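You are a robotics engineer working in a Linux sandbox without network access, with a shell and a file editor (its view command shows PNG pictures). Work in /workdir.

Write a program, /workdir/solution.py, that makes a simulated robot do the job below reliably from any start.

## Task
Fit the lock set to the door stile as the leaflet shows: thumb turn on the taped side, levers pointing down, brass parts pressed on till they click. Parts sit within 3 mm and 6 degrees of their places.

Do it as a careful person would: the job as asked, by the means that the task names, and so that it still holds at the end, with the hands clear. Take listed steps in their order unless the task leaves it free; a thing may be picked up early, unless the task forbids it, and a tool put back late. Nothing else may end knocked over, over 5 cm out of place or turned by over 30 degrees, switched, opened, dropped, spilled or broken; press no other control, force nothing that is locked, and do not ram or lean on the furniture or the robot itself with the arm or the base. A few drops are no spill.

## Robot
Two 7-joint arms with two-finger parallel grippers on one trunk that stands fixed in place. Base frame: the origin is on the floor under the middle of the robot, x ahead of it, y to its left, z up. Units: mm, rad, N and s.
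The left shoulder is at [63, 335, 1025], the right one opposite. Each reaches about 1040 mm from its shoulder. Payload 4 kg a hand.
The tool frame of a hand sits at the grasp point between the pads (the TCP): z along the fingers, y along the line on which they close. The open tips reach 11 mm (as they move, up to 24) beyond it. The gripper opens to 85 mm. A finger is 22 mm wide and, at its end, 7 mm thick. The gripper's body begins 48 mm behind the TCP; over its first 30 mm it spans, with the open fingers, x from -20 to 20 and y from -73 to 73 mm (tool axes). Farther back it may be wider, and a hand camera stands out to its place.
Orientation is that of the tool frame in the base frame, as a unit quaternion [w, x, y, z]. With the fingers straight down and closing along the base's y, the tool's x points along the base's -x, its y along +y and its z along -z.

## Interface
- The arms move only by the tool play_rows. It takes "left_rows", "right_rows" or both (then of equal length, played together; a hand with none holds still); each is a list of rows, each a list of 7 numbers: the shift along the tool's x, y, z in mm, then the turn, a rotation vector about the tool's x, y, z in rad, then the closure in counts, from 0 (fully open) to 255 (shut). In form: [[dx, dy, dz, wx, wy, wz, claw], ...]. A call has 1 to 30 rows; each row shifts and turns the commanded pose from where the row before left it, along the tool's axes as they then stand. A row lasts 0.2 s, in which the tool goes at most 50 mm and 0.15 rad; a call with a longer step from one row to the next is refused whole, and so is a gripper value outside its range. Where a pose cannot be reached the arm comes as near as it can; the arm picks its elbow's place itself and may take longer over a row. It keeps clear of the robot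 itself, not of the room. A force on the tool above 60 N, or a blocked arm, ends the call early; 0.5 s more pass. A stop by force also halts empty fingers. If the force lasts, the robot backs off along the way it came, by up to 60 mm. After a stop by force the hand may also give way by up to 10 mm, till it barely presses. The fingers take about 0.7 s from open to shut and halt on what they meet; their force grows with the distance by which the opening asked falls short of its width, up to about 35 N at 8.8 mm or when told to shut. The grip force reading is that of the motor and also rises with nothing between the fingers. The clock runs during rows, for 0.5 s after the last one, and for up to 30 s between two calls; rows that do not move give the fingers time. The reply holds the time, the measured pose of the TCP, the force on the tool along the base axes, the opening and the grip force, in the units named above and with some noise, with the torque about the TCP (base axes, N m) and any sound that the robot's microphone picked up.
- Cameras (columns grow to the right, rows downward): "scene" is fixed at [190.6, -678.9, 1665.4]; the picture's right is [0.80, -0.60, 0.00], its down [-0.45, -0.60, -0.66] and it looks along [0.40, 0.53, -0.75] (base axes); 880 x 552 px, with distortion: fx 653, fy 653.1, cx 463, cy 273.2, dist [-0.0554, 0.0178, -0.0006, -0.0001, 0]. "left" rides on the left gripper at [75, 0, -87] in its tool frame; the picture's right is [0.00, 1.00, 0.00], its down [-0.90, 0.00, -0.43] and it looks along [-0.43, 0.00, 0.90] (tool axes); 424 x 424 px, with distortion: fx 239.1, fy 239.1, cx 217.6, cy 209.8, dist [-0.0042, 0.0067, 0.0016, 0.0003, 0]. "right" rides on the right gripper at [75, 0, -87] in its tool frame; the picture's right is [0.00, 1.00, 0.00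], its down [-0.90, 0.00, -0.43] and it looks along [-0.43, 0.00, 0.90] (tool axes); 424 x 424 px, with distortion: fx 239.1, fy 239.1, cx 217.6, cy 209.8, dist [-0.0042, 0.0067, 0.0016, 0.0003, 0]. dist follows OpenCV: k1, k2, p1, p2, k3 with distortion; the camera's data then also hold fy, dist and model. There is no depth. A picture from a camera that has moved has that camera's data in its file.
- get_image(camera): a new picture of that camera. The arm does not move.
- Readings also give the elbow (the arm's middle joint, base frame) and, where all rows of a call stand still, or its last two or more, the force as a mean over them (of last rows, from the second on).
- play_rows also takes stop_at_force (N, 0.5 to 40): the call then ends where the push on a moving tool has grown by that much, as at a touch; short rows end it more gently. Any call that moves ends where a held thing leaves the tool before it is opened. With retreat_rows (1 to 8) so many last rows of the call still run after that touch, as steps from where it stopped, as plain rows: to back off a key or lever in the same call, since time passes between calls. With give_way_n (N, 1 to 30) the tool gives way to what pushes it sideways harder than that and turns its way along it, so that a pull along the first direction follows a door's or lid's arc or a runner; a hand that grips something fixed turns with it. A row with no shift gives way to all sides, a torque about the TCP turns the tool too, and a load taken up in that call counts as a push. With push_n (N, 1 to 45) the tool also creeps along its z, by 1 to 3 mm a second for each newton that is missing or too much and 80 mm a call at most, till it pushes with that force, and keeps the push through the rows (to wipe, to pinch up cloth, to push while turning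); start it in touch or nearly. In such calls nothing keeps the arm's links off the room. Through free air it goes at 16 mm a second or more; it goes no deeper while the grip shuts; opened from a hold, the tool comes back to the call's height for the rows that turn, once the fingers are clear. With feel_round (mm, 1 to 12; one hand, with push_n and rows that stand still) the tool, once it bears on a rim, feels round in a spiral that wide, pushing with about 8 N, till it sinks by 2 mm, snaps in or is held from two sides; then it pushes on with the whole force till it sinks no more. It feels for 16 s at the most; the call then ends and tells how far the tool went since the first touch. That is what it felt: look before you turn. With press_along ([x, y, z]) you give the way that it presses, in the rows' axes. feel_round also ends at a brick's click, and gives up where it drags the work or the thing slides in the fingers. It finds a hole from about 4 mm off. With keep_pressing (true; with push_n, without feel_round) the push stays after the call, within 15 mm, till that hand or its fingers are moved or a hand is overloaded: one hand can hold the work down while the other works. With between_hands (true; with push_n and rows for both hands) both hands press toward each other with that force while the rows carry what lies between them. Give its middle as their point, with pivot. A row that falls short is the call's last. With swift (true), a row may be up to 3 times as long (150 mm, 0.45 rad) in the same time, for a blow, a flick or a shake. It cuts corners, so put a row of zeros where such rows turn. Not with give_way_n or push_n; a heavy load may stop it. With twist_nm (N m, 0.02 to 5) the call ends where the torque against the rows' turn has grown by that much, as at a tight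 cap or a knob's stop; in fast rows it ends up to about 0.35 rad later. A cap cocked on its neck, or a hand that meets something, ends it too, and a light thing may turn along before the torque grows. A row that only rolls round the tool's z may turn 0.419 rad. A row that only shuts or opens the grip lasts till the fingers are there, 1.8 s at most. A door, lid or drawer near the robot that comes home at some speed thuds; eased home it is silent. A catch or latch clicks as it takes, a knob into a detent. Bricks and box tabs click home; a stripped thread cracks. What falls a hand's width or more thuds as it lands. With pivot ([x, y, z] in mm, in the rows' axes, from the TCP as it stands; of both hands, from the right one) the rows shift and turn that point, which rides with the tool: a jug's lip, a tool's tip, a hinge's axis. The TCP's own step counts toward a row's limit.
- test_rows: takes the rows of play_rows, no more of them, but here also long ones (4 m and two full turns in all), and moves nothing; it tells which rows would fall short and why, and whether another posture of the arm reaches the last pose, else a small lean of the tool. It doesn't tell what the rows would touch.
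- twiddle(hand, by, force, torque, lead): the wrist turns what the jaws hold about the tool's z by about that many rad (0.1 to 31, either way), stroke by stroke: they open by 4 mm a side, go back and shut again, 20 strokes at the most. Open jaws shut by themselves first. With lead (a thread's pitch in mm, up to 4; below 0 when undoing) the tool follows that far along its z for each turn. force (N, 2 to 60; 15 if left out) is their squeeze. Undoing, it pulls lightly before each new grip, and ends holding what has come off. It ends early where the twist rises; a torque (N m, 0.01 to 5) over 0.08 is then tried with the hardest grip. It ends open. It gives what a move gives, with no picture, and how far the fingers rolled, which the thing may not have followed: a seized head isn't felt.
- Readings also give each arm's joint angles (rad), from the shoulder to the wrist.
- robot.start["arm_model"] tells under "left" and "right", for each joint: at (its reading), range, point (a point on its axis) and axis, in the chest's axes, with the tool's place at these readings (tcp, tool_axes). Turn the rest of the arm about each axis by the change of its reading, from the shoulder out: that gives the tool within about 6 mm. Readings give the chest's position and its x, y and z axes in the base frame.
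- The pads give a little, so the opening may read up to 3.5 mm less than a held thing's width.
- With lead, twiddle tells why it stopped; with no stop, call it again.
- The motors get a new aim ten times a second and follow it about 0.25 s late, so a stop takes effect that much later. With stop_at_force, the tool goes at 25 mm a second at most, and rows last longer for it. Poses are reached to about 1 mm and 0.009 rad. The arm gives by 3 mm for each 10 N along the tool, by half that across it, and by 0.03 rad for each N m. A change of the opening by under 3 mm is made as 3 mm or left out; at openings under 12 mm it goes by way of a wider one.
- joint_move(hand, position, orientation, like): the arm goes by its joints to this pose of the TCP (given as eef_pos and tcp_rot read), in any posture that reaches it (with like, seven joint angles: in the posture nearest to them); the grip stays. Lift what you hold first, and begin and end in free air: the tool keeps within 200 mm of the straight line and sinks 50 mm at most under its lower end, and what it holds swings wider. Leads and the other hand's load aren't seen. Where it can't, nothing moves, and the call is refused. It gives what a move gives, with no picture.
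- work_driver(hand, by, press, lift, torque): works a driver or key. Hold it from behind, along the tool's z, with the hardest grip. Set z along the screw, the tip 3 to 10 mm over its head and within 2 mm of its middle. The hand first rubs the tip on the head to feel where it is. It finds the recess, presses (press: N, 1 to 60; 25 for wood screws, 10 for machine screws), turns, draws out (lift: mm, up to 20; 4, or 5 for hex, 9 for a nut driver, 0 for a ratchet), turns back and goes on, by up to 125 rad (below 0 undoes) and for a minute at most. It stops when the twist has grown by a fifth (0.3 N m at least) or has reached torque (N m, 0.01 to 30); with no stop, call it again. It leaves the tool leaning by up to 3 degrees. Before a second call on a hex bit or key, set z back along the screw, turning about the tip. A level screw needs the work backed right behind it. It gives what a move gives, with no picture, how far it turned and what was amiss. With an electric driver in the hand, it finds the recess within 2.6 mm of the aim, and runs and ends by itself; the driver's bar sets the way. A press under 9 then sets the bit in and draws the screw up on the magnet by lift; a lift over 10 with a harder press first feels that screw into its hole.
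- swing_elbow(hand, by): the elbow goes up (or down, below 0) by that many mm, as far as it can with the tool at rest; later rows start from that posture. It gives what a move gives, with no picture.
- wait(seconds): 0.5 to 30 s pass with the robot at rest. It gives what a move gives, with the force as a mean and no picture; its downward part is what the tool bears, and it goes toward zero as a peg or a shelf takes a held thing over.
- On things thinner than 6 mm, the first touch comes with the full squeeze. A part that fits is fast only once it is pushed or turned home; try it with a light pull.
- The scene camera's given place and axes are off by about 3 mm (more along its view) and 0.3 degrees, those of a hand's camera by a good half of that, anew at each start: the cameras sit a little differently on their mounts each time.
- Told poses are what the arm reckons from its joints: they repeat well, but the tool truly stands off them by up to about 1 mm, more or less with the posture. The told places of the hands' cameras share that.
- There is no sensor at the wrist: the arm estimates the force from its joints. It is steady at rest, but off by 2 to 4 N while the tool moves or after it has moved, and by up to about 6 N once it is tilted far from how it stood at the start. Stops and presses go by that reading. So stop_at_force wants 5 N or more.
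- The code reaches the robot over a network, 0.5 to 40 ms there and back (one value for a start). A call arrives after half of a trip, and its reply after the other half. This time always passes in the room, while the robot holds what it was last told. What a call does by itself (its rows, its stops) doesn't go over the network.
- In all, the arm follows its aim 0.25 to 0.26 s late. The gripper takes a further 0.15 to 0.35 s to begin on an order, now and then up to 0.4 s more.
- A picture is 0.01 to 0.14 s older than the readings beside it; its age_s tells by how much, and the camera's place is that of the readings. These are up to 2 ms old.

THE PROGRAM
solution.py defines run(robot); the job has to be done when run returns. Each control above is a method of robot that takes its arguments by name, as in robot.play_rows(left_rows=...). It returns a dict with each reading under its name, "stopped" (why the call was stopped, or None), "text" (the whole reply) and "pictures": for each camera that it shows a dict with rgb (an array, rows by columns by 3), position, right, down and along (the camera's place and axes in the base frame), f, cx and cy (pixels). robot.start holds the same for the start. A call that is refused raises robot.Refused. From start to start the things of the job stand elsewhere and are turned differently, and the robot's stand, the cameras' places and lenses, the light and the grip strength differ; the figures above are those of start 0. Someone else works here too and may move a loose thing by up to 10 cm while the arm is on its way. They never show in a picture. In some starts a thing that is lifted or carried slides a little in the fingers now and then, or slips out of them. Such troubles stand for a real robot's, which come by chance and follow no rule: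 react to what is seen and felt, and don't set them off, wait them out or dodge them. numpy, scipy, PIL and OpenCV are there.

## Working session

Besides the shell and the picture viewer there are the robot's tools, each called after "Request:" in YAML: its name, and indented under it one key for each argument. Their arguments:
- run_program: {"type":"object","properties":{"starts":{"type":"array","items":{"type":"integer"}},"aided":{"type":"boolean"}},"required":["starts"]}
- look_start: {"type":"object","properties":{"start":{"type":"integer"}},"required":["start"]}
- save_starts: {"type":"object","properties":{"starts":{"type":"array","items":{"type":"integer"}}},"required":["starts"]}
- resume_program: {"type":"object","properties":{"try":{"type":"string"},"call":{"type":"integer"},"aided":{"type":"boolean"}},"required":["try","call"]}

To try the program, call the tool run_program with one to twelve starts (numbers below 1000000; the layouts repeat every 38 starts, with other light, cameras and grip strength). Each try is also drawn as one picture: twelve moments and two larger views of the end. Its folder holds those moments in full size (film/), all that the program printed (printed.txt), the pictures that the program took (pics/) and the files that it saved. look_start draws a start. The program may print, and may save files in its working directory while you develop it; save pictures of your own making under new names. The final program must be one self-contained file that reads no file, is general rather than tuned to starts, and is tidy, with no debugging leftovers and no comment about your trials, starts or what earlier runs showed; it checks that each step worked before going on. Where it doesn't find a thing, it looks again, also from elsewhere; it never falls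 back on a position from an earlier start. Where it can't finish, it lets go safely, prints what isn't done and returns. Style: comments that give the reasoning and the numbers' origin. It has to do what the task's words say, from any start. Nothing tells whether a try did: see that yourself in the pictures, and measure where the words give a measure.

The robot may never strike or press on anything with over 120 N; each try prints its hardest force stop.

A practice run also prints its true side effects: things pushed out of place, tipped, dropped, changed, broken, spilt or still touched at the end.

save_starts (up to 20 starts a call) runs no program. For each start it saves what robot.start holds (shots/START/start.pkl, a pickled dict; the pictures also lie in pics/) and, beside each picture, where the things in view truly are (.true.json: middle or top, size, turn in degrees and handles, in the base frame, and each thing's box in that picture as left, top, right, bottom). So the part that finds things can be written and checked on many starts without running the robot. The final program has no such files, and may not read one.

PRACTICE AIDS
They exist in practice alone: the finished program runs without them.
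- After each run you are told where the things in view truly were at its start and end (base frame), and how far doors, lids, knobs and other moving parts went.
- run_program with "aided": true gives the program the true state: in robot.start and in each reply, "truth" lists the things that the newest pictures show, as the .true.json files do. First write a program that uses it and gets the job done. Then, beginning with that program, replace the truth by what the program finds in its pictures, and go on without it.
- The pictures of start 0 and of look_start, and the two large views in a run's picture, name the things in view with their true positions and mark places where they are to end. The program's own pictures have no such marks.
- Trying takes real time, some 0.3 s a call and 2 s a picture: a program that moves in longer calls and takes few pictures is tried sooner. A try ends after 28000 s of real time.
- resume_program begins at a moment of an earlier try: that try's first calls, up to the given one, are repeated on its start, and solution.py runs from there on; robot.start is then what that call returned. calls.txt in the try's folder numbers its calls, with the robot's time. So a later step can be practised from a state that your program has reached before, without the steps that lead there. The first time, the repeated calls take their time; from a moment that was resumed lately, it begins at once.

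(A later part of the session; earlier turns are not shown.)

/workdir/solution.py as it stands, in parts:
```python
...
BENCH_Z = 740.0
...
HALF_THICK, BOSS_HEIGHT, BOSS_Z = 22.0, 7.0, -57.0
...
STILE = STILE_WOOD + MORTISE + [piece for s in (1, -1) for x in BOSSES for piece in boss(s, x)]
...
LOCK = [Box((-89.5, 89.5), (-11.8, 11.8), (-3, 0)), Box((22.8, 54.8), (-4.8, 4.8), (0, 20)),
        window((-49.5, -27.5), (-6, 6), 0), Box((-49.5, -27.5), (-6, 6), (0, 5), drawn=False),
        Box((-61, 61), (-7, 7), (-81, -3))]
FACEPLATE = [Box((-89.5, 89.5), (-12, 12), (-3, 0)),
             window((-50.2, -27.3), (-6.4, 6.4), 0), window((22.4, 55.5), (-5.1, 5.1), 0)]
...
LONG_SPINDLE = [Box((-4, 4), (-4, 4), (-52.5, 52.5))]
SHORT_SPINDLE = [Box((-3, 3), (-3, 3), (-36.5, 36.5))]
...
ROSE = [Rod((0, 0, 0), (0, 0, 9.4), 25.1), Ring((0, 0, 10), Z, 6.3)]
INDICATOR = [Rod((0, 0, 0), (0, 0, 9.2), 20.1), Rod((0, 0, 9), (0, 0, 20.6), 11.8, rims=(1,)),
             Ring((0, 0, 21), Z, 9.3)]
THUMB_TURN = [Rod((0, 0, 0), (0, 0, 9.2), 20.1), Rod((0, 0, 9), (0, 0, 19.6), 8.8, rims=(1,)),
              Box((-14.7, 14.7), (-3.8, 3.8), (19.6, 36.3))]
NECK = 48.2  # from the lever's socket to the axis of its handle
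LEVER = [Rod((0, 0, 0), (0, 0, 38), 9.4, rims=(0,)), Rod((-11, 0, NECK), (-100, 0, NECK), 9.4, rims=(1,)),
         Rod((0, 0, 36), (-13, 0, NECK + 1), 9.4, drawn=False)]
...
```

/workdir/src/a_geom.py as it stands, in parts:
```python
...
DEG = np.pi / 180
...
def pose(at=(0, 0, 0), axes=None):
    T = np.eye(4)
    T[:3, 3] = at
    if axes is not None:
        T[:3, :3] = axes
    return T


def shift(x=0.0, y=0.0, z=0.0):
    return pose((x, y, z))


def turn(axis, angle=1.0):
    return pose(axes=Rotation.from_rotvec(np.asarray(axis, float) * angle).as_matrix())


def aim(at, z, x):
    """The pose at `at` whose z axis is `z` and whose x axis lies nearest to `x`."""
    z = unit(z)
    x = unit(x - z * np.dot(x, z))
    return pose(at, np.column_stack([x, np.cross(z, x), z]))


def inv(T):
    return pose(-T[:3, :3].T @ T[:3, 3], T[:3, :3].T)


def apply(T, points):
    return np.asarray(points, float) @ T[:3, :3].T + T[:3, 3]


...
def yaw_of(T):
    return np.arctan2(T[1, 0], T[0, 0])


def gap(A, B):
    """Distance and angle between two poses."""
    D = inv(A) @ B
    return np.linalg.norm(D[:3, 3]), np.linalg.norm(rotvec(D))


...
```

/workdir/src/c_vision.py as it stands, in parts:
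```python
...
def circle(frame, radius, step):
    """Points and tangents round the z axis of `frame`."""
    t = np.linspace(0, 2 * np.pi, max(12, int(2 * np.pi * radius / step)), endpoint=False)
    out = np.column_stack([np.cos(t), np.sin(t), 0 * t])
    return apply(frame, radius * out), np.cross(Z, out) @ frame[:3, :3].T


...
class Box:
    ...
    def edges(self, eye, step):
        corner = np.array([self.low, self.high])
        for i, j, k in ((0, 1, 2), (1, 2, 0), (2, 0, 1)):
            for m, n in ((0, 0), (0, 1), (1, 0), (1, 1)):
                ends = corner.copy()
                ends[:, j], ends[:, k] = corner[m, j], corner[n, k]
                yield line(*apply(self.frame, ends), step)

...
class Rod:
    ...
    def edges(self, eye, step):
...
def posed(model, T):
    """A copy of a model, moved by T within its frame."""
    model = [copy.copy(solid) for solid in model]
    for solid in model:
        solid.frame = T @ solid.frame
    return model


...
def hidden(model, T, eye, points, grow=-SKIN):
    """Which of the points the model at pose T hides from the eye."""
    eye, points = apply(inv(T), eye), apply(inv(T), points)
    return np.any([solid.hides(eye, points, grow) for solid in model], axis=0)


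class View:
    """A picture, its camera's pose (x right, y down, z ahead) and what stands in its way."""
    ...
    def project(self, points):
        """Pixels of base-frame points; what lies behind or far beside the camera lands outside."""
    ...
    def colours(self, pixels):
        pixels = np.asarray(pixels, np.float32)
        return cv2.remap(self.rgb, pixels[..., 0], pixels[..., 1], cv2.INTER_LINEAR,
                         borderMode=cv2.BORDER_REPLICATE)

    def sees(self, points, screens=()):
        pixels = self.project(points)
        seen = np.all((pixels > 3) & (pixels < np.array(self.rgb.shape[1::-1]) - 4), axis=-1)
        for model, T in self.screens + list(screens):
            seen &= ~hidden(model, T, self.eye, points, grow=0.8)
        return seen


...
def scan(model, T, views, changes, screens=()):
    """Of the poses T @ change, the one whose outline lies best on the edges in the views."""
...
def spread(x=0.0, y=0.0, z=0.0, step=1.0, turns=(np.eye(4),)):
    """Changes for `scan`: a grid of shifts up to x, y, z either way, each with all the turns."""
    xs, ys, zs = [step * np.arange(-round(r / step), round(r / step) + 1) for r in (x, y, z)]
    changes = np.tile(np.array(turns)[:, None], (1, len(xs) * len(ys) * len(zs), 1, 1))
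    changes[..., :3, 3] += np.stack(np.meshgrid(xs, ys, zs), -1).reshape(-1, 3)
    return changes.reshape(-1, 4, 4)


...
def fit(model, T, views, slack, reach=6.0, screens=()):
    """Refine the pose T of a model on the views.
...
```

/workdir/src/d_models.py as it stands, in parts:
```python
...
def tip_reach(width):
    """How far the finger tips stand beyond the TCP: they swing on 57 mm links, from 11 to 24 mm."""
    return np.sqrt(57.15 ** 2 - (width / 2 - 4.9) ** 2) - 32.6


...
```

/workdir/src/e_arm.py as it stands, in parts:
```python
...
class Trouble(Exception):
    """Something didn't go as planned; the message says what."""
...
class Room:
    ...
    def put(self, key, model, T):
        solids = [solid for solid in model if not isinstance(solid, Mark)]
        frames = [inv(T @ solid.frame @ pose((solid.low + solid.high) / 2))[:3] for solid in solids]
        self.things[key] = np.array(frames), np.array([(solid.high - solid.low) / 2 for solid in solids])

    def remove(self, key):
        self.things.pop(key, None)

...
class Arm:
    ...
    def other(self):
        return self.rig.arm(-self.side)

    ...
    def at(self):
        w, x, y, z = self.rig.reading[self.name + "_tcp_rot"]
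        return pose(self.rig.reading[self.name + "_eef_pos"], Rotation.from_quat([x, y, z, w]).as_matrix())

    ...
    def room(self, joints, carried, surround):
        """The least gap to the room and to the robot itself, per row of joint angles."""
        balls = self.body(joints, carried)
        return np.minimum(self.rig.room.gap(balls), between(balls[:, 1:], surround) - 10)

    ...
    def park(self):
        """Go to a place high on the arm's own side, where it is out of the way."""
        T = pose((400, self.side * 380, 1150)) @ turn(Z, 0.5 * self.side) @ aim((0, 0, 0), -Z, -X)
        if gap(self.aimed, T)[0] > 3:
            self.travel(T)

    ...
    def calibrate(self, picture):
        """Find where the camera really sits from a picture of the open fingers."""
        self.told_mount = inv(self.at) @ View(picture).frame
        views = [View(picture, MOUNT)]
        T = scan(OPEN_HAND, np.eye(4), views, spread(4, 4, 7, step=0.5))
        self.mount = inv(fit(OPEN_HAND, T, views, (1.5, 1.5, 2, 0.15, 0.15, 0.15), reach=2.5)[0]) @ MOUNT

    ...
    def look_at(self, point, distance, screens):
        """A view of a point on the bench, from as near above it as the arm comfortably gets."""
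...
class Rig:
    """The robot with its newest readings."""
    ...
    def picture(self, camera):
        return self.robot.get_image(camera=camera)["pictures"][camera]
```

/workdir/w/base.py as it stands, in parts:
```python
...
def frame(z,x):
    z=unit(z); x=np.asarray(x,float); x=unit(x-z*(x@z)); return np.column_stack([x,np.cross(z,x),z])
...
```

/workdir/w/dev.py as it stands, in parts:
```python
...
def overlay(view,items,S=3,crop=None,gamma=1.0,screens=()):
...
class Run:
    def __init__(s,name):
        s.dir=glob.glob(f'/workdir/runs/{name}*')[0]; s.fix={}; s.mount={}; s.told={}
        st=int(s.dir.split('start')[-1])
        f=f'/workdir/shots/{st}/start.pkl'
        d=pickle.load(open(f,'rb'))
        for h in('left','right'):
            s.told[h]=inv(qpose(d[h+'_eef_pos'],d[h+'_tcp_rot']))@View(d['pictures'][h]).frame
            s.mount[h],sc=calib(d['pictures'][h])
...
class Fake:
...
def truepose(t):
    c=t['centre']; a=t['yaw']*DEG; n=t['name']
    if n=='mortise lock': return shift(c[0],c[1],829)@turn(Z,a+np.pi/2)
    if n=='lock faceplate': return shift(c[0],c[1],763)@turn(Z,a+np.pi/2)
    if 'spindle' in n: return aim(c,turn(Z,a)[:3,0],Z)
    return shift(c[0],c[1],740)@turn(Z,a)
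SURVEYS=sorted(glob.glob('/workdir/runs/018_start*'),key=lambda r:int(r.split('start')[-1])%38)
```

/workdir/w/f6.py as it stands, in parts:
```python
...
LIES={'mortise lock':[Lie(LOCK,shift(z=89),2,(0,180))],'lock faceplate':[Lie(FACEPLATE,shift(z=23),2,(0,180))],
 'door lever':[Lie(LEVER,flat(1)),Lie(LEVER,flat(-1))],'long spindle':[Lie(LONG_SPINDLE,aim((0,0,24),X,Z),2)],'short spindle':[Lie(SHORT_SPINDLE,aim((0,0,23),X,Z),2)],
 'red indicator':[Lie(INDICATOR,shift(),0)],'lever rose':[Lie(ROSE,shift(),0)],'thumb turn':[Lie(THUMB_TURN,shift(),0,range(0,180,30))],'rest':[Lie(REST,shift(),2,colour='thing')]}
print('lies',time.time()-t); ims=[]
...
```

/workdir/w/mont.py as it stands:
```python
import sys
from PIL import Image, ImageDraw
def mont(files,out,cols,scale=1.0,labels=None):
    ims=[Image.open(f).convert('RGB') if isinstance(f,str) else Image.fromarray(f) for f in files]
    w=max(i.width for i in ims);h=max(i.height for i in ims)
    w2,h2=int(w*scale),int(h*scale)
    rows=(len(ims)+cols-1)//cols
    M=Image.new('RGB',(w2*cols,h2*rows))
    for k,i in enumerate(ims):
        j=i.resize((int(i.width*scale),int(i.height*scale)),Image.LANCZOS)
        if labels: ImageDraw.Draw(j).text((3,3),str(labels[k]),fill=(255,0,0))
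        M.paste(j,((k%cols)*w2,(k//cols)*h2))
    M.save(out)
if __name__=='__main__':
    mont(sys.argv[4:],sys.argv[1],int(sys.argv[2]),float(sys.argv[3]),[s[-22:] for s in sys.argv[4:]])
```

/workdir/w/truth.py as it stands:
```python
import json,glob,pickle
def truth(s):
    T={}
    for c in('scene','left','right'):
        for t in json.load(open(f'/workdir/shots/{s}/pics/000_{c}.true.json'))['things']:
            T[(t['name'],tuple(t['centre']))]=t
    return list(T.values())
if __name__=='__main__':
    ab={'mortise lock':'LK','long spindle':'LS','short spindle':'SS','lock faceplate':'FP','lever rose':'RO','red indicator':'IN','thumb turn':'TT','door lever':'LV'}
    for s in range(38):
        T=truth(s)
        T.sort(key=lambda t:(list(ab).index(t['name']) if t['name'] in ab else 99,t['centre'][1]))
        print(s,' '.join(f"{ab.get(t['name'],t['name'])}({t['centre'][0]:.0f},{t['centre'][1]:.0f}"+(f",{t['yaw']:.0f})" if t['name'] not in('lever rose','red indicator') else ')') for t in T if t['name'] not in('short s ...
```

```bash
cd /workdir && cat > src/f_find.py <<'EOF'
# ---------------------------------------------------------------------------
# Finding.  Colour tells roughly where a thing may lie, its edges tell exactly.
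# ---------------------------------------------------------------------------

def ramp(values, low, high):
    """0 at `low`, 1 at `high`."""
    return np.clip((values - low) / (high - low), 0, 1)


def level_grid(xs, ys, z):
    return np.stack([*np.meshgrid(xs, ys), np.full((len(ys), len(xs)), float(z))], -1)


def spaced(points, count):
    """Some of the points, each as far as can be from those before it."""
    chosen, far = [], -np.linalg.norm(points - points.mean(0), axis=1)
    for _ in range(count):
        chosen.append(points[far.argmax()])
        away = np.linalg.norm(points - chosen[-1], axis=1)
        far = away if len(chosen) == 1 else np.minimum(far, away)
    return np.array(chosen)


def edge_points(model):
    return np.vstack([points for solid in model for points, _ in solid.edges(1e3 * (X + Y + Z), 3.0)])


def tints(rgb):
    """Warmth (red over blue) and yellowness (green over both); shade hardly changes them."""
    red, green, blue = np.moveaxis(np.log(rgb + 10), -1, 0)
    return np.stack([red - blue, 2 * green - red - blue], -1)


def on_bench(stile, points, margin):
    """Which points lie over the bench, at least `margin` from its edges."""
    level = apply(inv(stile), points)[..., :2]
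    return np.all((level > BENCH.low[:2] + margin) & (level < BENCH.high[:2] - margin), axis=-1)


class Chart:
    """A view laid flat on the bench, with what its colours say.

    Against the blue bench, warmth and yellowness are 0.28 and 0 for steel and for glare, 0.76 and
    0.07 for wood, up to 1.1 and 0.5 for brass; red has a yellowness under -0.15.  The maps hold 1
    for yes, -1 for no and 0 where the bench isn't seen.
    """

    CELL = 2.0

    def __init__(self, view, stile, screens):
        self.view, self.screens = view, screens
        self.corner = stile[:2, 3] - (500, 800)
        points = level_grid(*(self.corner[i] + np.arange(0, size, self.CELL) for i, size in enumerate((1100, 1600))), BENCH_Z)
        self.seen = on_bench(stile, points, 5)
        self.seen[self.seen] = view.sees(points[self.seen], screens)
        tint = tints(view.colours(view.project(points)))
        if self.seen.any():
            shown = tint[self.seen]
            tint -= np.median(shown[shown[:, 0] <= np.percentile(shown[:, 0], 10) + 0.1], axis=0)
        warmth, yellow = tint[..., 0], tint[..., 1]
        thing = ramp(warmth, 0.08, 0.18)
        wood = ramp(warmth, 0.4, 0.55) * ramp(np.abs(yellow - 0.09 * warmth), 0.2, 0.1)
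        shares = {"thing": thing, "metal": thing * (1 - wood), "red": ramp(yellow, -0.05, -0.15)}
        self.maps = {name: ((2 * share - 1) * self.seen).astype(np.float32) for name, share in shares.items()}
        # Places to search: every 3 mm, as a spindle is 6 mm wide.
        places = level_grid(*(self.corner[i] + np.arange(0, size, 3.0) for i, size in enumerate((1100, 1600))), BENCH_Z)
        self.places = places[on_bench(stile, places, 0)]

    def read(self, name, points):
        eye = self.view.eye
        stretch = (eye[2] - BENCH_Z) / np.maximum(eye[2] - points[..., 2:], 1)
        cells = np.rint((eye[:2] + (points[..., :2] - eye[:2]) * stretch - self.corner) / self.CELL).astype(int)
        rows, columns = self.seen.shape
        return self.maps[name][np.clip(cells[..., 1], 0, rows - 1), np.clip(cells[..., 0], 0, columns - 1)]


class Lie:
    """One way for a model to lie: its pose T over a spot on the bench, and probes in and round it.

    Its outline from above repeats `repeats` times in a turn (0: it is round); `twins` are the
    turns (degrees) among which its edges then decide.  Only "metal" stands out against wood.
    """

    def __init__(self, model, T, repeats=1, twins=(0,), colour="thing", tilt=0.1):
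        self.model, self.T, self.twins, self.colour, self.tilt = posed(model, T), T, twins, colour, tilt
        corners = edge_points(self.model)
        low, high = corners.min(0) - 12, corners.max(0) + 12
        points = level_grid(np.arange(low[0], high[0]), np.arange(low[1], high[1]), 0)
        overhead = 1e6 * Z
        covered = hidden(self.model, np.eye(4), overhead, points - Z)
        for z in np.arange(max(low[2], 0), high[2], 3.0):
            points[hidden(self.model, np.eye(4), overhead, points * (1, 1, 0) + z * Z), 2] = z
        inward = ndimage.distance_transform_edt(covered)
        outward, nearest = ndimage.distance_transform_edt(~covered, return_indices=True)
        points[..., 2] = points[..., 2][tuple(nearest)]
        self.inner = spaced(points[(inward >= 3) & (inward <= 5)], 40)
        self.outer = spaced(points[np.abs(outward - 7) <= 1], 40)
        # Neighbouring turns differ by 5 mm at the far end.
        step = 5 / np.linalg.norm(self.inner[:, :2], axis=1).max()
        self.yaws = np.arange(0, 2 * np.pi / repeats, step) if repeats else [0.0]

    def likeness(self, chart, places, yaw):
        """-1 to 1 for each place: the colour is found within the outline and not round it.

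        Up to a third of the probes may be out of sight without loss.
        """
        inner, outer = (chart.read(self.colour, places[:, None] + apply(turn(Z, yaw), probes))
                        for probes in (self.inner, self.outer))
        inner, outer = (values.mean(1) / np.maximum((values != 0).mean(1), 2 / 3) for values in (inner, outer))
        return (inner - outer) / 2

    def guesses(self, chart, count):
        """The likeliest spots (poses on the bench)."""
        places = chart.places
        scores, yaws = np.zeros(len(places)), np.zeros(len(places))
        for yaw in self.yaws:
            probes = apply(turn(Z, yaw), self.inner[:4])
            keep = np.flatnonzero(chart.read(self.colour, places + probes[0]) > 0.5)
            keep = keep[chart.read(self.colour, places[keep, None] + probes).mean(1) > 0.2]
            score = self.likeness(chart, places[keep], yaw)
            better = score > scores[keep]
            scores[keep[better]], yaws[keep[better]] = score[better], yaw
        for _ in range(count):
            best = scores.argmax()
            if scores[best] < 0.35:
                return
            yield pose(places[best]) @ turn(Z, yaws[best])
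            scores[np.linalg.norm(places - places[best], axis=1) < 25] = 0

    def measure(self, chart, spot, twins):
        """Refine a spot on the edges; returns it with a score from 0 to 1, for edges and colour."""
        views, found = [chart.view], []
        step = 10 * DEG if len(self.yaws) == 1 else 2 * DEG
        changes = spread(4, 4, 0, 1.0, [turn(Z, a * step) for a in (0, -1, 1)])
        for twin in twins:
            T = scan(self.model, spot @ turn(Z, twin * DEG), views, changes, chart.screens)
            found.append(fit(self.model, T, views, (3, 3, 0.7, self.tilt, self.tilt, 5), 4.0, chart.screens))
        spot, share = max(found, key=lambda item: item[1])
        return spot, share * self.likeness(chart, spot[None, :3, 3], yaw_of(spot))[0]

    def shown(self, chart, spot):
        """The share of the thing that the chart would show at a spot."""
        return np.mean(chart.read("thing", apply(spot, self.inner)) != 0)


def stile_guesses(view):
    """Places where the level of the stile's top shows a dark slot between two light wooden rims."""
    points = level_grid(np.arange(200, 1100, 2.0), np.arange(-600, 600, 2.0), STILE_TOP)
    rgb = view.colours(view.project(points))
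    light = np.log(rgb[..., 0] + 20)
    rim = cv2.blur(light, (100, 3))
    merit = np.minimum(np.roll(rim, 8, 0), np.roll(rim, -8, 0)) - cv2.blur(light, (50, 4))
    merit *= cv2.blur(view.sees(points).astype(np.float32), (100, 20)) > 0.5
    merit *= cv2.blur(tints(rgb)[..., 0], (100, 20)) > 0.03
    for _ in range(2):
        i, j = np.unravel_index(merit.argmax(), merit.shape)
        merit[max(i - 15, 0):i + 15, max(j - 40, 0):j + 40] = 0
        yield pose(points[i, j])


def find_stile(views):
    """The stile's pose and the share of its outline that lies on edges."""
    changes = spread(24, 6, 0, 2, [turn(Z, a * DEG) for a in (0, -2, 2, -4, 4)])
    return max((fit(STILE, scan(STILE, T, [view], changes), views, (3, 3, 0.3, 0.05, 0.05, 3), reach=4)
                for view in views for T in stile_guesses(view)), key=lambda found: found[1])


def find_leaflet(charts, stile):
    """The leaflet's pose, or None: paper lies just within its lower and side edges, bench just outside."""
    along, up = np.linspace(-200, 200, 17), np.linspace(20, 200, 6)
    inner = apply(SHEET_FRAME, [(0, y, 12) for y in along] + [(0, s * 200, z) for s in (1, -1) for z in up])
    outer = apply(SHEET_FRAME, [(0, y, -12) for y in along] + [(0, s * 226, z) for s in (1, -1) for z in up])
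    places = apply(stile, level_grid(np.arange(0, 400, 8), np.arange(-520, 520, 8), -180).reshape(-1, 3))
    best = 0.6, None
    for yaw in np.arange(-30, 31, 3) * DEG:
        score = 0
        for chart in charts:
            paper, bench = (chart.read("thing", places[:, None] + apply(turn(Z, yaw), probes)) for probes in (inner, outer))
            score += ((paper > 0.5) & (bench < -0.5)).mean(1) - 0.5 * (paper < -0.5).mean(1)
        best = max(best, (score.max(), pose(places[score.argmax()]) @ turn(Z, yaw)), key=lambda item: item[0])
    return best[1]


EOF
cat > src/g_parts.py <<'EOF'
# ---------------------------------------------------------------------------
# The parts: how they lie, how they are held and how they go in.
# Each goes in along the -z of its own frame.
# ---------------------------------------------------------------------------

def fingertips(at, down, axes, width):
    """The pose with these axes at which the fingers, going `down`, reach as far as `at`.

    A leaning finger leads with a corner, so `at` moves toward that: 8 of 11 mm at 30 degrees.
    """
    slope = axes[:, 0] @ down
    aside = 8 * np.clip(slope / 0.5, -1, 1)
    tip = at - down * (11 - abs(aside)) * abs(slope) - aside * axes[:, 0]
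    return pose(tip, axes) @ shift(z=-tip_reach(width))


class Grip:
    """The tool's pose in a part's frame; a `final` grip can put the part in its place."""

    def __init__(self, T, width, cost, final):
        self.T, self.width, self.cost, self.final = T, width, cost, final


def pinches(at, down, across, width, leans=(0, 15, -15, 30, -30), cost=0.0, final=False):
    """Grips that close along `across` and lean about it, with the camera on either side.

    Upright is best; else the camera sees more from the upper side of the leaning hand.
    """
    grips = []
    for lean, flip in itertools.product(leans, (1, -1)):
        axes = (aim((0, 0, 0), down, flip * np.cross(across, down)) @ turn(Y, flip * lean * DEG))[:3, :3]
        extra = 0.012 * abs(lean) + 0.2 * (flip * lean < 0)
        grips.append(Grip(fingertips(np.array(at, float), down, axes, width), width, cost + extra, final))
    return grips


def rolls(count):
    return [turn(Z, 2 * np.pi * i / count) for i in range(count)]


class Kind:
    """
    lies, falls: how it is laid out, and how else it may come to lie once it has fallen
    turns: the turns that leave it the same
    entry: how far from its place it is held before it goes in, about 5 mm short of any touch
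    short: how far from its place the fingers have to let go
    button: where its outer side is pressed, and at what opening
    least: the lowest score at which a sighting counts
    """

    def __init__(self, name, model, lies, falls=(), grips=(), turns=(np.eye(4),), entry=0.0, short=0.0,
                 button=None, least=0.45):
        self.name, self.model, self.lies, self.falls, self.grips, self.turns = name, model, lies, list(falls), grips, turns
        self.entry, self.short, self.button, self.least = entry, short, button, least
        self.balls = np.column_stack([spaced(edge_points(model), 40), np.full(40, 3.0)])


class Part:
    def __init__(self, kind):
        self.kind = kind
        self.at = self.lie = None  # its pose and how it lies, while it is on the bench
        self.arm = self.grip = self.held = None  # `held` is its pose in the tool frame
        self.place = None  # its pose in the stile's frame, once it is in
        self.last = None  # where it was last known to be
        self.fallen = False

    @property
    def spot(self):
        return self.at @ inv(self.lie.T)


RAIL_TOP = 20.0
UPSIDE_DOWN = turn(X, np.pi)


def spindle_kind(name, model, half, thickness, short):
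    """Held at its outer end by a hand that leans outward; between the rails the fingers go deep."""
    lying = [aim((0, 0, z + thickness / 2), X, Z) for z in (RAIL_TOP, 0)]
    return Kind(name, model, [Lie(model, lying[0], 2, colour="metal")], [Lie(model, lying[1], 2)],
                pinches((-8, 0, half - 2), -X, -Y, thickness, (30, 45), final=True)
                + pinches((1 - thickness / 2, 0, half - 7), -X, -Y, thickness, (20, 30), 0.6, final=True),
                [roll @ flip for roll in rolls(4) for flip in (np.eye(4), UPSIDE_DOWN)],
                entry=HALF_THICK + BOSS_HEIGHT + half + 5, short=short, button=((-1.5, 0, half), 0), least=0.55)


def tipped(model, radius, rim_height, top_radius, top_height, roll=0.0):
    """A disc with a knob that lies on its side, on the disc's front edge and the knob's end."""
    slant = np.arctan2(radius - top_radius, top_height - rim_height)
    T = turn(Y, np.pi / 2 + slant) @ shift(-radius, 0, -rim_height) @ turn(Z, roll)
    return Lie(model, T, tilt=3.0)


def rim_pinches(radius, across):
    """Grips on the rim of a disc that lies face down or on its side."""
    return (pinches((0, 0, 8), Z, across, 2 * radius, (0, 15, -15))
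            + [grip for side in (1, -1) for grip in pinches(6 * side * np.cross(across, Z) + 4 * Z, side * np.cross(across, Z), across, 2 * radius)])


def make_kinds():
    lever_flat = [shift(z=9.4) @ aim((0, 0, 0), side * Y, X) @ shift(45, 0, -29) for side in (1, -1)]
    kinds = [
        Kind("lock", LOCK, [Lie(LOCK, shift(z=89), 2, (0, 180), "metal")],
             grips=pinches((37, 0, 1.5), -Z, Y, 9.6, (15, -15, 25, -25, 35, -35, 45, -45), final=True),
             entry=90, least=0.25),
        spindle_kind("long spindle", LONG_SPINDLE, 54, 8, short=5),
        spindle_kind("short spindle", SHORT_SPINDLE, 38, 6, short=14),
        Kind("faceplate", FACEPLATE, [Lie(FACEPLATE, shift(z=RAIL_TOP + 3), 2, (0, 180), "metal")],
             [Lie(FACEPLATE, shift(z=3), 2, (0, 180))],
             pinches((42, 0, -6), -Z, Y, 24, (0, 15, -15, 25, -25), final=True)
             + pinches((0, 0, -6), -Z, Y, 24, (0, 15, -15, 25, -25), 0.4, final=True)
             + pinches((0, 0, -2.5), -Z, Y, 24, (0, 10, -10), 1.0, final=True),
             entry=25, short=8, button=((-5, 0, 0), 0), least=0.5),
        Kind("indicator", INDICATOR, [Lie(INDICATOR, np.eye(4), 0)],
             [Lie(INDICATOR, shift(z=21) @ UPSIDE_DOWN, 0), tipped(INDICATOR, 20.1, 9.2, 11.8, 20.6)],
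             pinches((0, 0, 10.4), -Z, Y, 23.6, final=True) + rim_pinches(20.1, Y), rolls(12),
             entry=20, button=((0, 0, 21), 0), least=0.35),
        Kind("thumb turn", THUMB_TURN, [Lie(THUMB_TURN, np.eye(4), 0, range(0, 180, 30))],
             [tipped(THUMB_TURN, 20.1, 9.2, 3.8, 36.3, np.pi / 2), tipped(THUMB_TURN, 20.1, 9.2, 14.7, 36.3)],
             pinches((0, 0, 21), -Z, Y, 7.6, final=True) + rim_pinches(20.1, X) + rim_pinches(20.1, Y)
             + [grip for across in (X, Y) for grip in pinches((0, 0, 1.5), -Z, across, 40.2)], rolls(2),
             entry=20, button=((0, 0, 36.3), 0), least=0.35),
        Kind("rose", ROSE, [Lie(ROSE, np.eye(4), 0)], [Lie(ROSE, shift(z=10) @ UPSIDE_DOWN, 0)],
             pinches((0, 0, 1.8), -Z, Y, 50.2, final=True) + pinches((0, 0, 8.2), Z, Y, 50.2), rolls(12),
             entry=37, button=((0, 0, 10), 20)),
        # A lever is taken up by its handle and passed to the other hand, which holds it along the neck.
        Kind("lever", LEVER, [Lie(LEVER, T) for T in lever_flat],
             grips=pinches((-3, 0, 21), -Z, Y, 18.8, (0, 15, -15), final=True)
             + [grip for side in (1, -1) for grip in pinches((-60, 7.5 * side, NECK), side * Y, Z, 18.8)
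                + pinches((0, 7.5 * side, 20), side * Y, X, 18.8, cost=1.0)],
             entry=28, button=((-7, 0, 57), 0), least=0.35),
        Kind("rest", REST, [Lie(REST, np.eye(4), 2)], least=0.25)]
    return {kind.name: kind for kind in kinds}


EOF
cat > src/h_bench.py <<'EOF'
# ---------------------------------------------------------------------------
# Keeping track of what is where.
# ---------------------------------------------------------------------------

# Points on the bench (stile's frame) to look at: the two sides first, then what those views miss.
LOOKOUTS = [(0, 240), (0, -240), (-170, 70), (-170, -70), (190, 130), (150, -110), (-110, 440), (-110, -440),
            (190, 400), (120, -400)]


class Bench:
    def __init__(self, rig):
        self.rig, self.room = rig, rig.room
        kinds = make_kinds()
        self.parts = [Part(kinds[name]) for name in [*kinds, "rose", "lever"]]
        self.stile = self.leaflet = None

    def all(self, name):
        return [part for part in self.parts if part.kind.name == name]

    def screens(self):
        """What may hide the bench."""
        screens = [(STILE + BRACKETS, self.stile)]
        screens += [(part.kind.model, self.stile @ part.place) for part in self.parts if part.place is not None]
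        return screens + ([] if self.leaflet is None else [(LEAFLET, self.leaflet)])

    def chart(self, view):
        return Chart(view, self.stile, self.screens())

    def lay(self, part, lie, spot):
        """Note that a part lies at a spot."""
        part.lie, part.at, part.last = lie, spot @ lie.T, spot[:3, 3]
        self.room.put(part, part.kind.model, part.at)
        if lie is self.all("lock")[0].kind.lies[0]:
            self.room.put("holder", HOLDER, spot)

    def forget(self, part):
        part.at = None
        self.room.remove(part)

    def missing(self):
        return [part for part in self.parts if part.at is None and part.arm is None and part.place is None]

    def survey(self):
        """Find the stile, the leaflet and the parts."""
        pictures = self.rig.reading["pictures"]
        for arm in self.rig.arms:
            arm.calibrate(pictures[arm.name])
        # Until the bench has been seen, the hands stay above the tallest thing on it, the leaflet.
        self.room.put("unseen", [Box((250, 2000), (-2000, 2000), (0, 1010))], np.eye(4))
        views = [View(pictures["scene"])] + [arm.view(pictures[arm.name]) for arm in self.rig.arms]
        self.stile, share = find_stile(views)
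        for arm in self.rig.arms:
            if share < 0.33:
                views = [arm.look_at(np.array([580, 100 * arm.side - 80, BENCH_Z]), 520, [])]
                self.stile, share = find_stile(views)
                arm.park()
        if share < 0.33:
            raise Trouble("the stile wasn't found")
        self.room.put("fixed", STILE + BRACKETS + WALLS, self.stile)
        self.room.put("bench", [Box((-2000, 2000), (-2000, 2000), (0, BENCH_Z))], np.eye(4))
        views = [self.look_out(x, y) for x, y in LOOKOUTS[:2]]
        self.stile = fit(STILE, self.stile, views, (3, 3, 0.3, 0.05, 0.05, 2), reach=4)[0]
        self.room.put("fixed", STILE + BRACKETS + WALLS, self.stile)
        self.leaflet = find_leaflet([self.chart(view) for view in views + [View(self.rig.picture("scene"))]], self.stile)
        if self.leaflet is not None:
            self.room.put("leaflet", LEAFLET, self.leaflet)
        self.room.remove("unseen")
        self.spot(self.missing(), [self.chart(view) for view in views])
        self.search(self.missing(), LOOKOUTS[2:])

    def look_out(self, x, y, distance=520):
        arm = self.rig.arm(y)
        if np.linalg.norm(arm.other.at[:2, 3] - apply(self.stile, (x, y, 0))[:2]) < 300:
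            arm.other.park()
        return arm.look_at(apply(self.stile, (x, y, -180)), distance, self.screens())

    def search(self, parts, lookouts):
        """Look from place after place till the parts are found."""
        for x, y in lookouts:
            parts = [part for part in parts if part.at is None]
            if not parts:
                return
            try:
                self.spot(parts, [self.chart(self.look_out(x, y, 420))])
            except Trouble:
                continue

    def find(self, part):
        """Look for a lost part, first where it was last."""
        lookouts = LOOKOUTS
        if part.last is not None:
            last = np.clip(apply(inv(self.stile), part.last)[:2], (-200, -600), (250, 600))
            last[1] = np.copysign(max(abs(last[1]), 70), last[1])  # beside the stile, not on it
            lookouts = [last] + sorted(LOOKOUTS, key=lambda point: np.linalg.norm(point - last))
        self.search([part], lookouts)
        if part.at is None:
            raise Trouble("it wasn't found")

    def sighting(self, kind, lie, chart, spot, twins):
        """Measure a thing at a spot; the red knob is what tells the indicator from the thumb turn."""
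        spot, score = lie.measure(chart, spot, twins)
        if lie is kind.lies[0] and kind.name in ("indicator", "thumb turn"):
            red = chart.read("red", apply(spot, circle(shift(z=21), 4, 2)[0])).mean() > 0
            score *= red == (kind.name == "indicator")
        return spot, score

    def is_taken(self, lie, spot, but):
        """Whether another part is known to lie there."""
        probes = apply(spot, lie.inner) - 2 * Z
        return any(hidden(part.kind.model, part.at, 1e6 * Z, probes * (1, 1, 0) + BENCH_Z * Z, grow=2).mean() > 0.3
                   for part in self.parts if part.at is not None and part is not but and part.kind.grips and but.kind.grips)

    def spot(self, parts, charts):
        """Give places to those of the parts that the charts show, the surest sightings first."""
        sightings = []
        for kind in {part.kind.name: part.kind for part in parts}.values():
            fallen = any(part.fallen for part in parts if part.kind is kind)
            for lie, chart in itertools.product(kind.lies + kind.falls * fallen, charts):
                sightings += [(*self.sighting(kind, lie, chart, spot, lie.twins), kind, lie) for spot in lie.guesses(chart, 4)]
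        parts = list(parts)
        for spot, score, kind, lie in sorted(sightings, key=lambda sighting: -sighting[1]):
            part = next((part for part in parts if part.kind is kind), None)
            if part and score > kind.least and not self.is_taken(lie, spot, part):
                self.lay(part, lie, spot)
                parts.remove(part)

    def refresh(self, view, wanted, anew):
        """Measure the parts that a close view shows; any may have been moved meanwhile.

        With `anew`, the wanted part's way of lying is decided afresh, as it is seen better now.
        """
        chart, moved = self.chart(view), []
        for part in self.parts:
            if part.at is not None and (part is wanted or part.lie.shown(chart, part.spot) > 0.8):
                twins = part.lie.twins if anew and part is wanted else (0,)
                spot, score = self.sighting(part.kind, part.lie, chart, part.spot, twins)
                if score > part.kind.least and not (anew and part is wanted and part.fallen):
                    self.lay(part, part.lie, spot)
                else:
                    moved.append(part)
        if wanted in moved:
            self.forget(wanted)
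        self.spot(moved, [chart])

    def free_spots(self, part):
        """Spots where a part could be put down with room for the fingers round it, nearest the stile first."""
        places = apply(self.stile, level_grid(np.arange(-205, 150, 35), np.arange(-420, 421, 35), -180).reshape(-1, 3))
        radius = np.linalg.norm(part.kind.lies[0].inner[:, :2], axis=1).max() + 5
        places = places[on_bench(self.stile, places, radius + 15)] * (1, 1, 0) + BENCH_Z * Z
        balls = np.column_stack([places + 12 * Z, np.full(len(places), radius)])[:, None]
        bench = self.room.things.pop("bench")
        places = places[self.room.gap(balls, skip=part) > 30]
        self.room.things["bench"] = bench
        return places


EOF
cat > w/f8.py <<'EOF'
from dev import *
import time
for r in SURVEYS[int(sys.argv[1]):int(sys.argv[2])]:
    t=time.time(); S,vs=survey(r); st=int(r.split('start')[-1])%38; tr=truth(st)
    b=Bench(Rig(Fake(st))); t1=time.time()-t; b.stile=fit(STILE,S,vs[3:5],(3,3,.3,.05,.05,2),reach=4)[0]
    b.leaflet=find_leaflet([b.chart(v) for v in vs[3:6]],b.stile)
    b.spot(b.missing(),[b.chart(v) for v in vs[3:5]]); out=[]
    for p in b.parts:
        if p.at is None: out.append(p.kind.name+':NONE'); continue
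        q=min([q for q in tr if q['name'].endswith(p.kind.name.replace('rest','long spindle'))],key=lambda q:np.linalg.norm(p.spot[:2,3]-q['centre'][:2]))
        d=np.linalg.norm(p.spot[:2,3]-q['centre'][:2]); a=''
        if p.kind.name in('lock','faceplate','thumb turn'): m=180 if p.kind.name=='thumb turn' else 360; a='/%.0f'%((yaw_of(inv(truepose(q))@p.at)/DEG+m/2)%m-m/2)
        out.append('%s:%.0f%s'%(p.kind.name[:4],d,a))
    print(st,' '.join(out),'t %.1f %.1f'%(t1,time.time()-t))
EOF
cd w; python3 f8.py 0 6 & python3 f8.py 6 12; wait
```

```text
1 lock:2/0 long:3 shor:3 face:3/1 indi:1 thum:3/7 rose:2 leve:1 rest:4 rose:NONE lever:NONE t 0.7 21.7
2 lock:2/0 long:2 shor:1 face:3/0 indi:1 thum:1/5 rose:2 leve:5 rest:6 rose:3 leve:7 t 0.9 20.6
3 lock:NONE long:3 shor:2 face:3/0 indi:3 thum:3/-0 rose:4 leve:2 rest:7 rose:4 lever:NONE t 0.7 20.7
4 lock:3/-0 long:2 shor:2 face:2/-0 indi:2 thum:2/-1 rose:2 leve:3 rest:6 rose:2 lever:NONE t 0.7 21.6
5 lock:3/1 long:2 shor:2 face:2/-0 indi:4 thum:3/-6 rose:3 leve:2 rest:2 rose:2 lever:NONE t 0.7 21.7
6 lock:1/-0 long:0 shor:1 face:1/0 indi:1 thum:1/2 rose:0 leve:1 rest:5 rose:2 leve:5 t 0.7 23.0
7 lock:1/-1 long:1 shor:1 face:1/0 indi:1 thum:2/-14 rose:2 leve:1 rest:5 rose:1 leve:4 t 0.7 21.1
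8 lock:2/0 long:1 shor:1 face:1/0 indi:2 thum:1/-7 rose:2 leve:9 rest:6 rose:2 leve:5 t 0.7 22.0
9 lock:2/-0 long:1 shor:1 face:2/-0 indi:3 thum:1/5 rose:2 leve:3 rest:6 rose:2 leve:3 t 1.1 20.1
10 lock:2/-0 long:2 shor:2 face:2/0 indi:3 thum:2/2 rose:2 leve:2 rest:6 rose:2 leve:4 t 0.8 21.9
11 lock:3/1 long:2 shor:1 face:2/-0 indi:4 thum:4/3 rose:3 leve:3 rest:4 rose:2 leve:3 t 1.0 22.9
12 lock:3/0 long:1 shor:1 face:1/0 indi:3 thum:1/-2 rose:3 leve:2 rest:5 rose:1 leve:4 t 1.0 23.7
```

```bash
cd /workdir/w && cat > f9.py <<'EOF'
from dev import *
ims=[]
for k,i,names in((0,4,('rose','lever')),(2,3,('lock',)),(3,4,('lever',)),(4,4,('lever',))):
    r=SURVEYS[k]; S,vs=survey(r); st=int(r.split('start')[-1])%38
    b=Bench(Rig(Fake(st))); b.stile=S; c=b.chart(vs[i]); items=[]
    for n in names:
        kind=b.all(n)[0].kind
        for lie in kind.lies:
            for g in lie.guesses(c,2):
                s,sc=lie.measure(c,g,lie.twins); lk=lie.likeness(c,s[None,:3,3],yaw_of(s))[0]; print(st,n,g[:2,3],s[:3,3],round(lie.likeness(c,g[None,:3,3],yaw_of(g))[0],2),round(lk,2),round(sc/lk,2))
                if sc>.15: items.append((lie.model,s))
    ims.append(overlay(vs[i],items[:1],S=6,crop=18))
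mont(ims,'/workdir/w/m.png',4,0.7)
EOF
python3 f9.py
```

```text
1 rose [ 543.93 -198.72] [ 538.44 -201.8   740.02] 1.0 0.56 0.34
1 rose [642.93 -63.72] [639.22 -55.94 739.96] 0.65 0.46 0.86
1 lever [ 534.93 -150.72] [ 538.33 -156.    739.99] 0.69 0.41 0.35
1 lever [648.93 200.28] [646.89 196.05 739.93] 0.68 0.49 0.7
1 lever [ 531.93 -114.72] [ 535.54 -117.8   739.98] 0.92 0.64 0.49
1 lever [681.93 197.28] [682.92 195.19 740.01] 0.63 0.49 0.53
3 lock [ 753.59 -255.3 ] [ 754.98 -254.99  740.02] 0.53 0.52 0.31
3 lock [ 675.59 -255.3 ] [ 680.49 -253.65  740.  ] 0.51 0.27 0.26
4 lever [494.4  119.55] [495.22 116.7  739.94] 0.79 0.66 0.56
4 lever [ 476.4  -195.45] [ 478.77 -196.14  740.  ] 0.67 0.64 0.32
4 lever [ 485.4  -159.45] [ 486.64 -163.97  740.  ] 0.94 0.68 0.51
4 lever [527.4  110.55] [524.31 106.8  739.99] 0.69 0.47 0.43
5 lever [ 606.9  -257.79] [ 607.88 -261.81  740.01] 0.66 0.64 0.27
5 lever [ 621.9  -227.79] [ 620.31 -221.31  739.99] 0.65 0.4 0.3
5 lever [ 627.9  -230.79] [ 628.06 -229.32  739.97] 0.99 0.96 0.48
5 lever [ 603.9  -257.79] [ 603.14 -251.18  740.  ] 0.63 0.25 0.38
```

View /workdir/w/m.png

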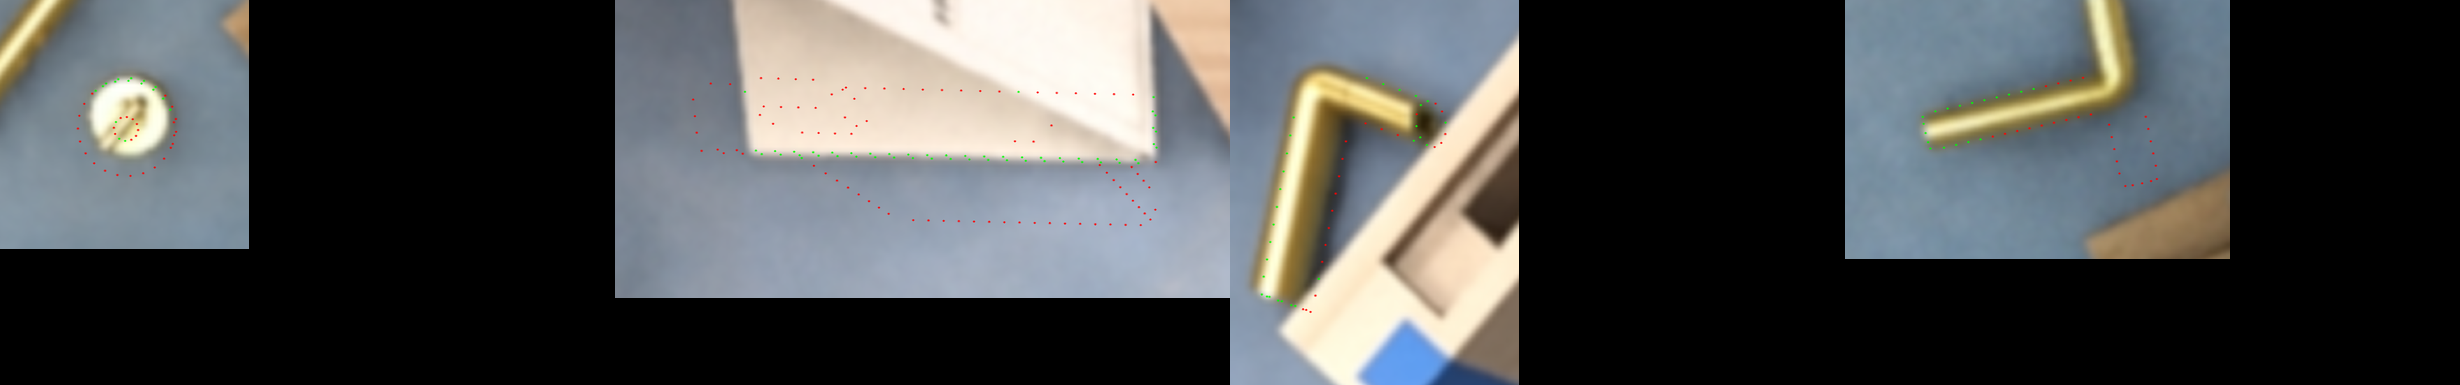

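```bash
cd /workdir && python3 - <<'EOF'
s=open('src/f_find.py').read()
a=s.index('    def measure(self, chart, spot, twins)'); b=s.index('    def shown(')
s=s[:a]+'''    def centred(self, chart, spot):
        """The middle of the nearby spots that fit the colours best; highlights don't mislead this."""
        places = spot[:3, 3] + spread(8, 8, 0, 1.0)[:, :3, 3]
        yaws = yaw_of(spot) + (self.yaws[1] * np.linspace(-1.5, 1.5, 7) if len(self.yaws) > 1 else np.zeros(1))
        scores = np.array([self.likeness(chart, places, yaw) for yaw in yaws])
        weights = np.exp((scores - scores.max()) / 0.03)
        place = np.average(places, 0, weights.sum(0))
        return pose((*place[:2], BENCH_Z)) @ turn(Z, np.average(yaws, 0, weights.sum(1)))

    def measure(self, chart, spot, twins):
        """Refine a spot; returns it with a score from 0 to 1, for edges and colour."""
        spot, found = self.centred(chart, spot), []
        step = 10 * DEG if len(self.yaws) == 1 else 1 * DEG
        changes = spread(2, 2, 0, 1.0, [turn(Z, a * step) for a in (0, -1, 1)])
        for twin in twins:
            T = scan(self.model, spot @ turn(Z, twin * DEG), [chart.view], changes, chart.screens)
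            found.append(fit(self.model, T, [chart.view], (2, 2, 0.7, self.tilt, self.tilt, 5), 3.0, chart.screens))
        spot, share = max(found, key=lambda item: item[1])
        return spot, share * self.likeness(chart, spot[None, :3, 3], yaw_of(spot))[0]

'''+s[b:]
s=s.replace("self.outer = spaced(points[np.abs(outward - 7) <= 1], 40)","# Brass throws a coloured halo on the bench, so the outer probes keep well off it.\n        self.outer = spaced(points[np.abs(outward - (7 if colour == \"metal\" else 10)) <= 1], 40)")
s=s.replace("ramp(warmth, 0.08, 0.18)","ramp(warmth, 0.09, 0.2)")
s=s.replace('''            keep = np.flatnonzero(chart.read(self.colour, places + probes[0]) > 0.5)
''','''            keep = np.flatnonzero(chart.read(self.colour, places + probes[0]) > 0.3)
''')
open('src/f_find.py','w').write(s)
s=open('src/g_parts.py').read()
s=s.replace("entry=28, button=((-7, 0, 57), 0), least=0.35","entry=28, button=((-7, 0, 57), 0), least=0.3")
open('src/g_parts.py','w').write(s)
EOF
cd w; python3 f8.py 0 6 & python3 f8.py 6 12; wait
```

```text
1 lock:2/0 long:3 shor:3 face:4/1 indi:1 thum:3/7 rose:4 leve:1 rest:4 rose:2 leve:3 t 0.7 22.4
2 lock:2/0 long:2 shor:1 face:3/0 indi:1 thum:1/5 rose:3 leve:4 rest:6 rose:2 leve:7 t 0.7 20.9
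3 lock:NONE long:3 shor:2 face:3/0 indi:3 thum:3/0 rose:4 leve:2 rest:7 rose:4 leve:6 t 0.7 19.2
4 lock:3/-0 long:2 shor:2 face:2/-0 indi:2 thum:2/-1 rose:2 leve:3 rest:6 rose:2 leve:5 t 0.7 20.3
5 lock:3/0 long:2 shor:2 face:2/-0 indi:2 thum:3/-6 rose:3 leve:2 rest:2 rose:1 lever:NONE t 0.6 19.9
6 lock:1/-0 long:0 shor:1 face:1/0 indi:1 thum:1/2 rose:0 leve:1 rest:5 rose:2 leve:5 t 0.6 18.2
7 lock:1/-1 long:1 shor:1 face:1/0 indi:1 thum:1/5 rose:2 leve:2 rest:5 rose:1 leve:5 t 0.7 22.2
8 lock:2/0 long:1 shor:1 face:1/0 indi:2 thum:1/-7 rose:2 leve:9 rest:6 rose:2 leve:5 t 0.7 22.6
9 lock:2/-0 long:1 shor:1 face:2/-0 indi:3 thum:1/5 rose:2 leve:3 rest:6 rose:2 leve:2 t 0.9 20.9
10 lock:2/-0 long:2 shor:2 face:2/0 indi:2 thum:2/3 rose:2 leve:2 rest:6 rose:2 leve:5 t 0.9 16.9
11 lock:3/1 long:2 shor:1 face:2/-0 indi:4 thum:3/-3 rose:2 leve:3 rest:4 rose:3 leve:3 t 0.6 21.2
12 lock:3/0 long:0 shor:0 face:1/0 indi:3 thum:1/-2 rose:1 leve:10 rest:5 rose:3 leve:4 t 1.1 19.0
```

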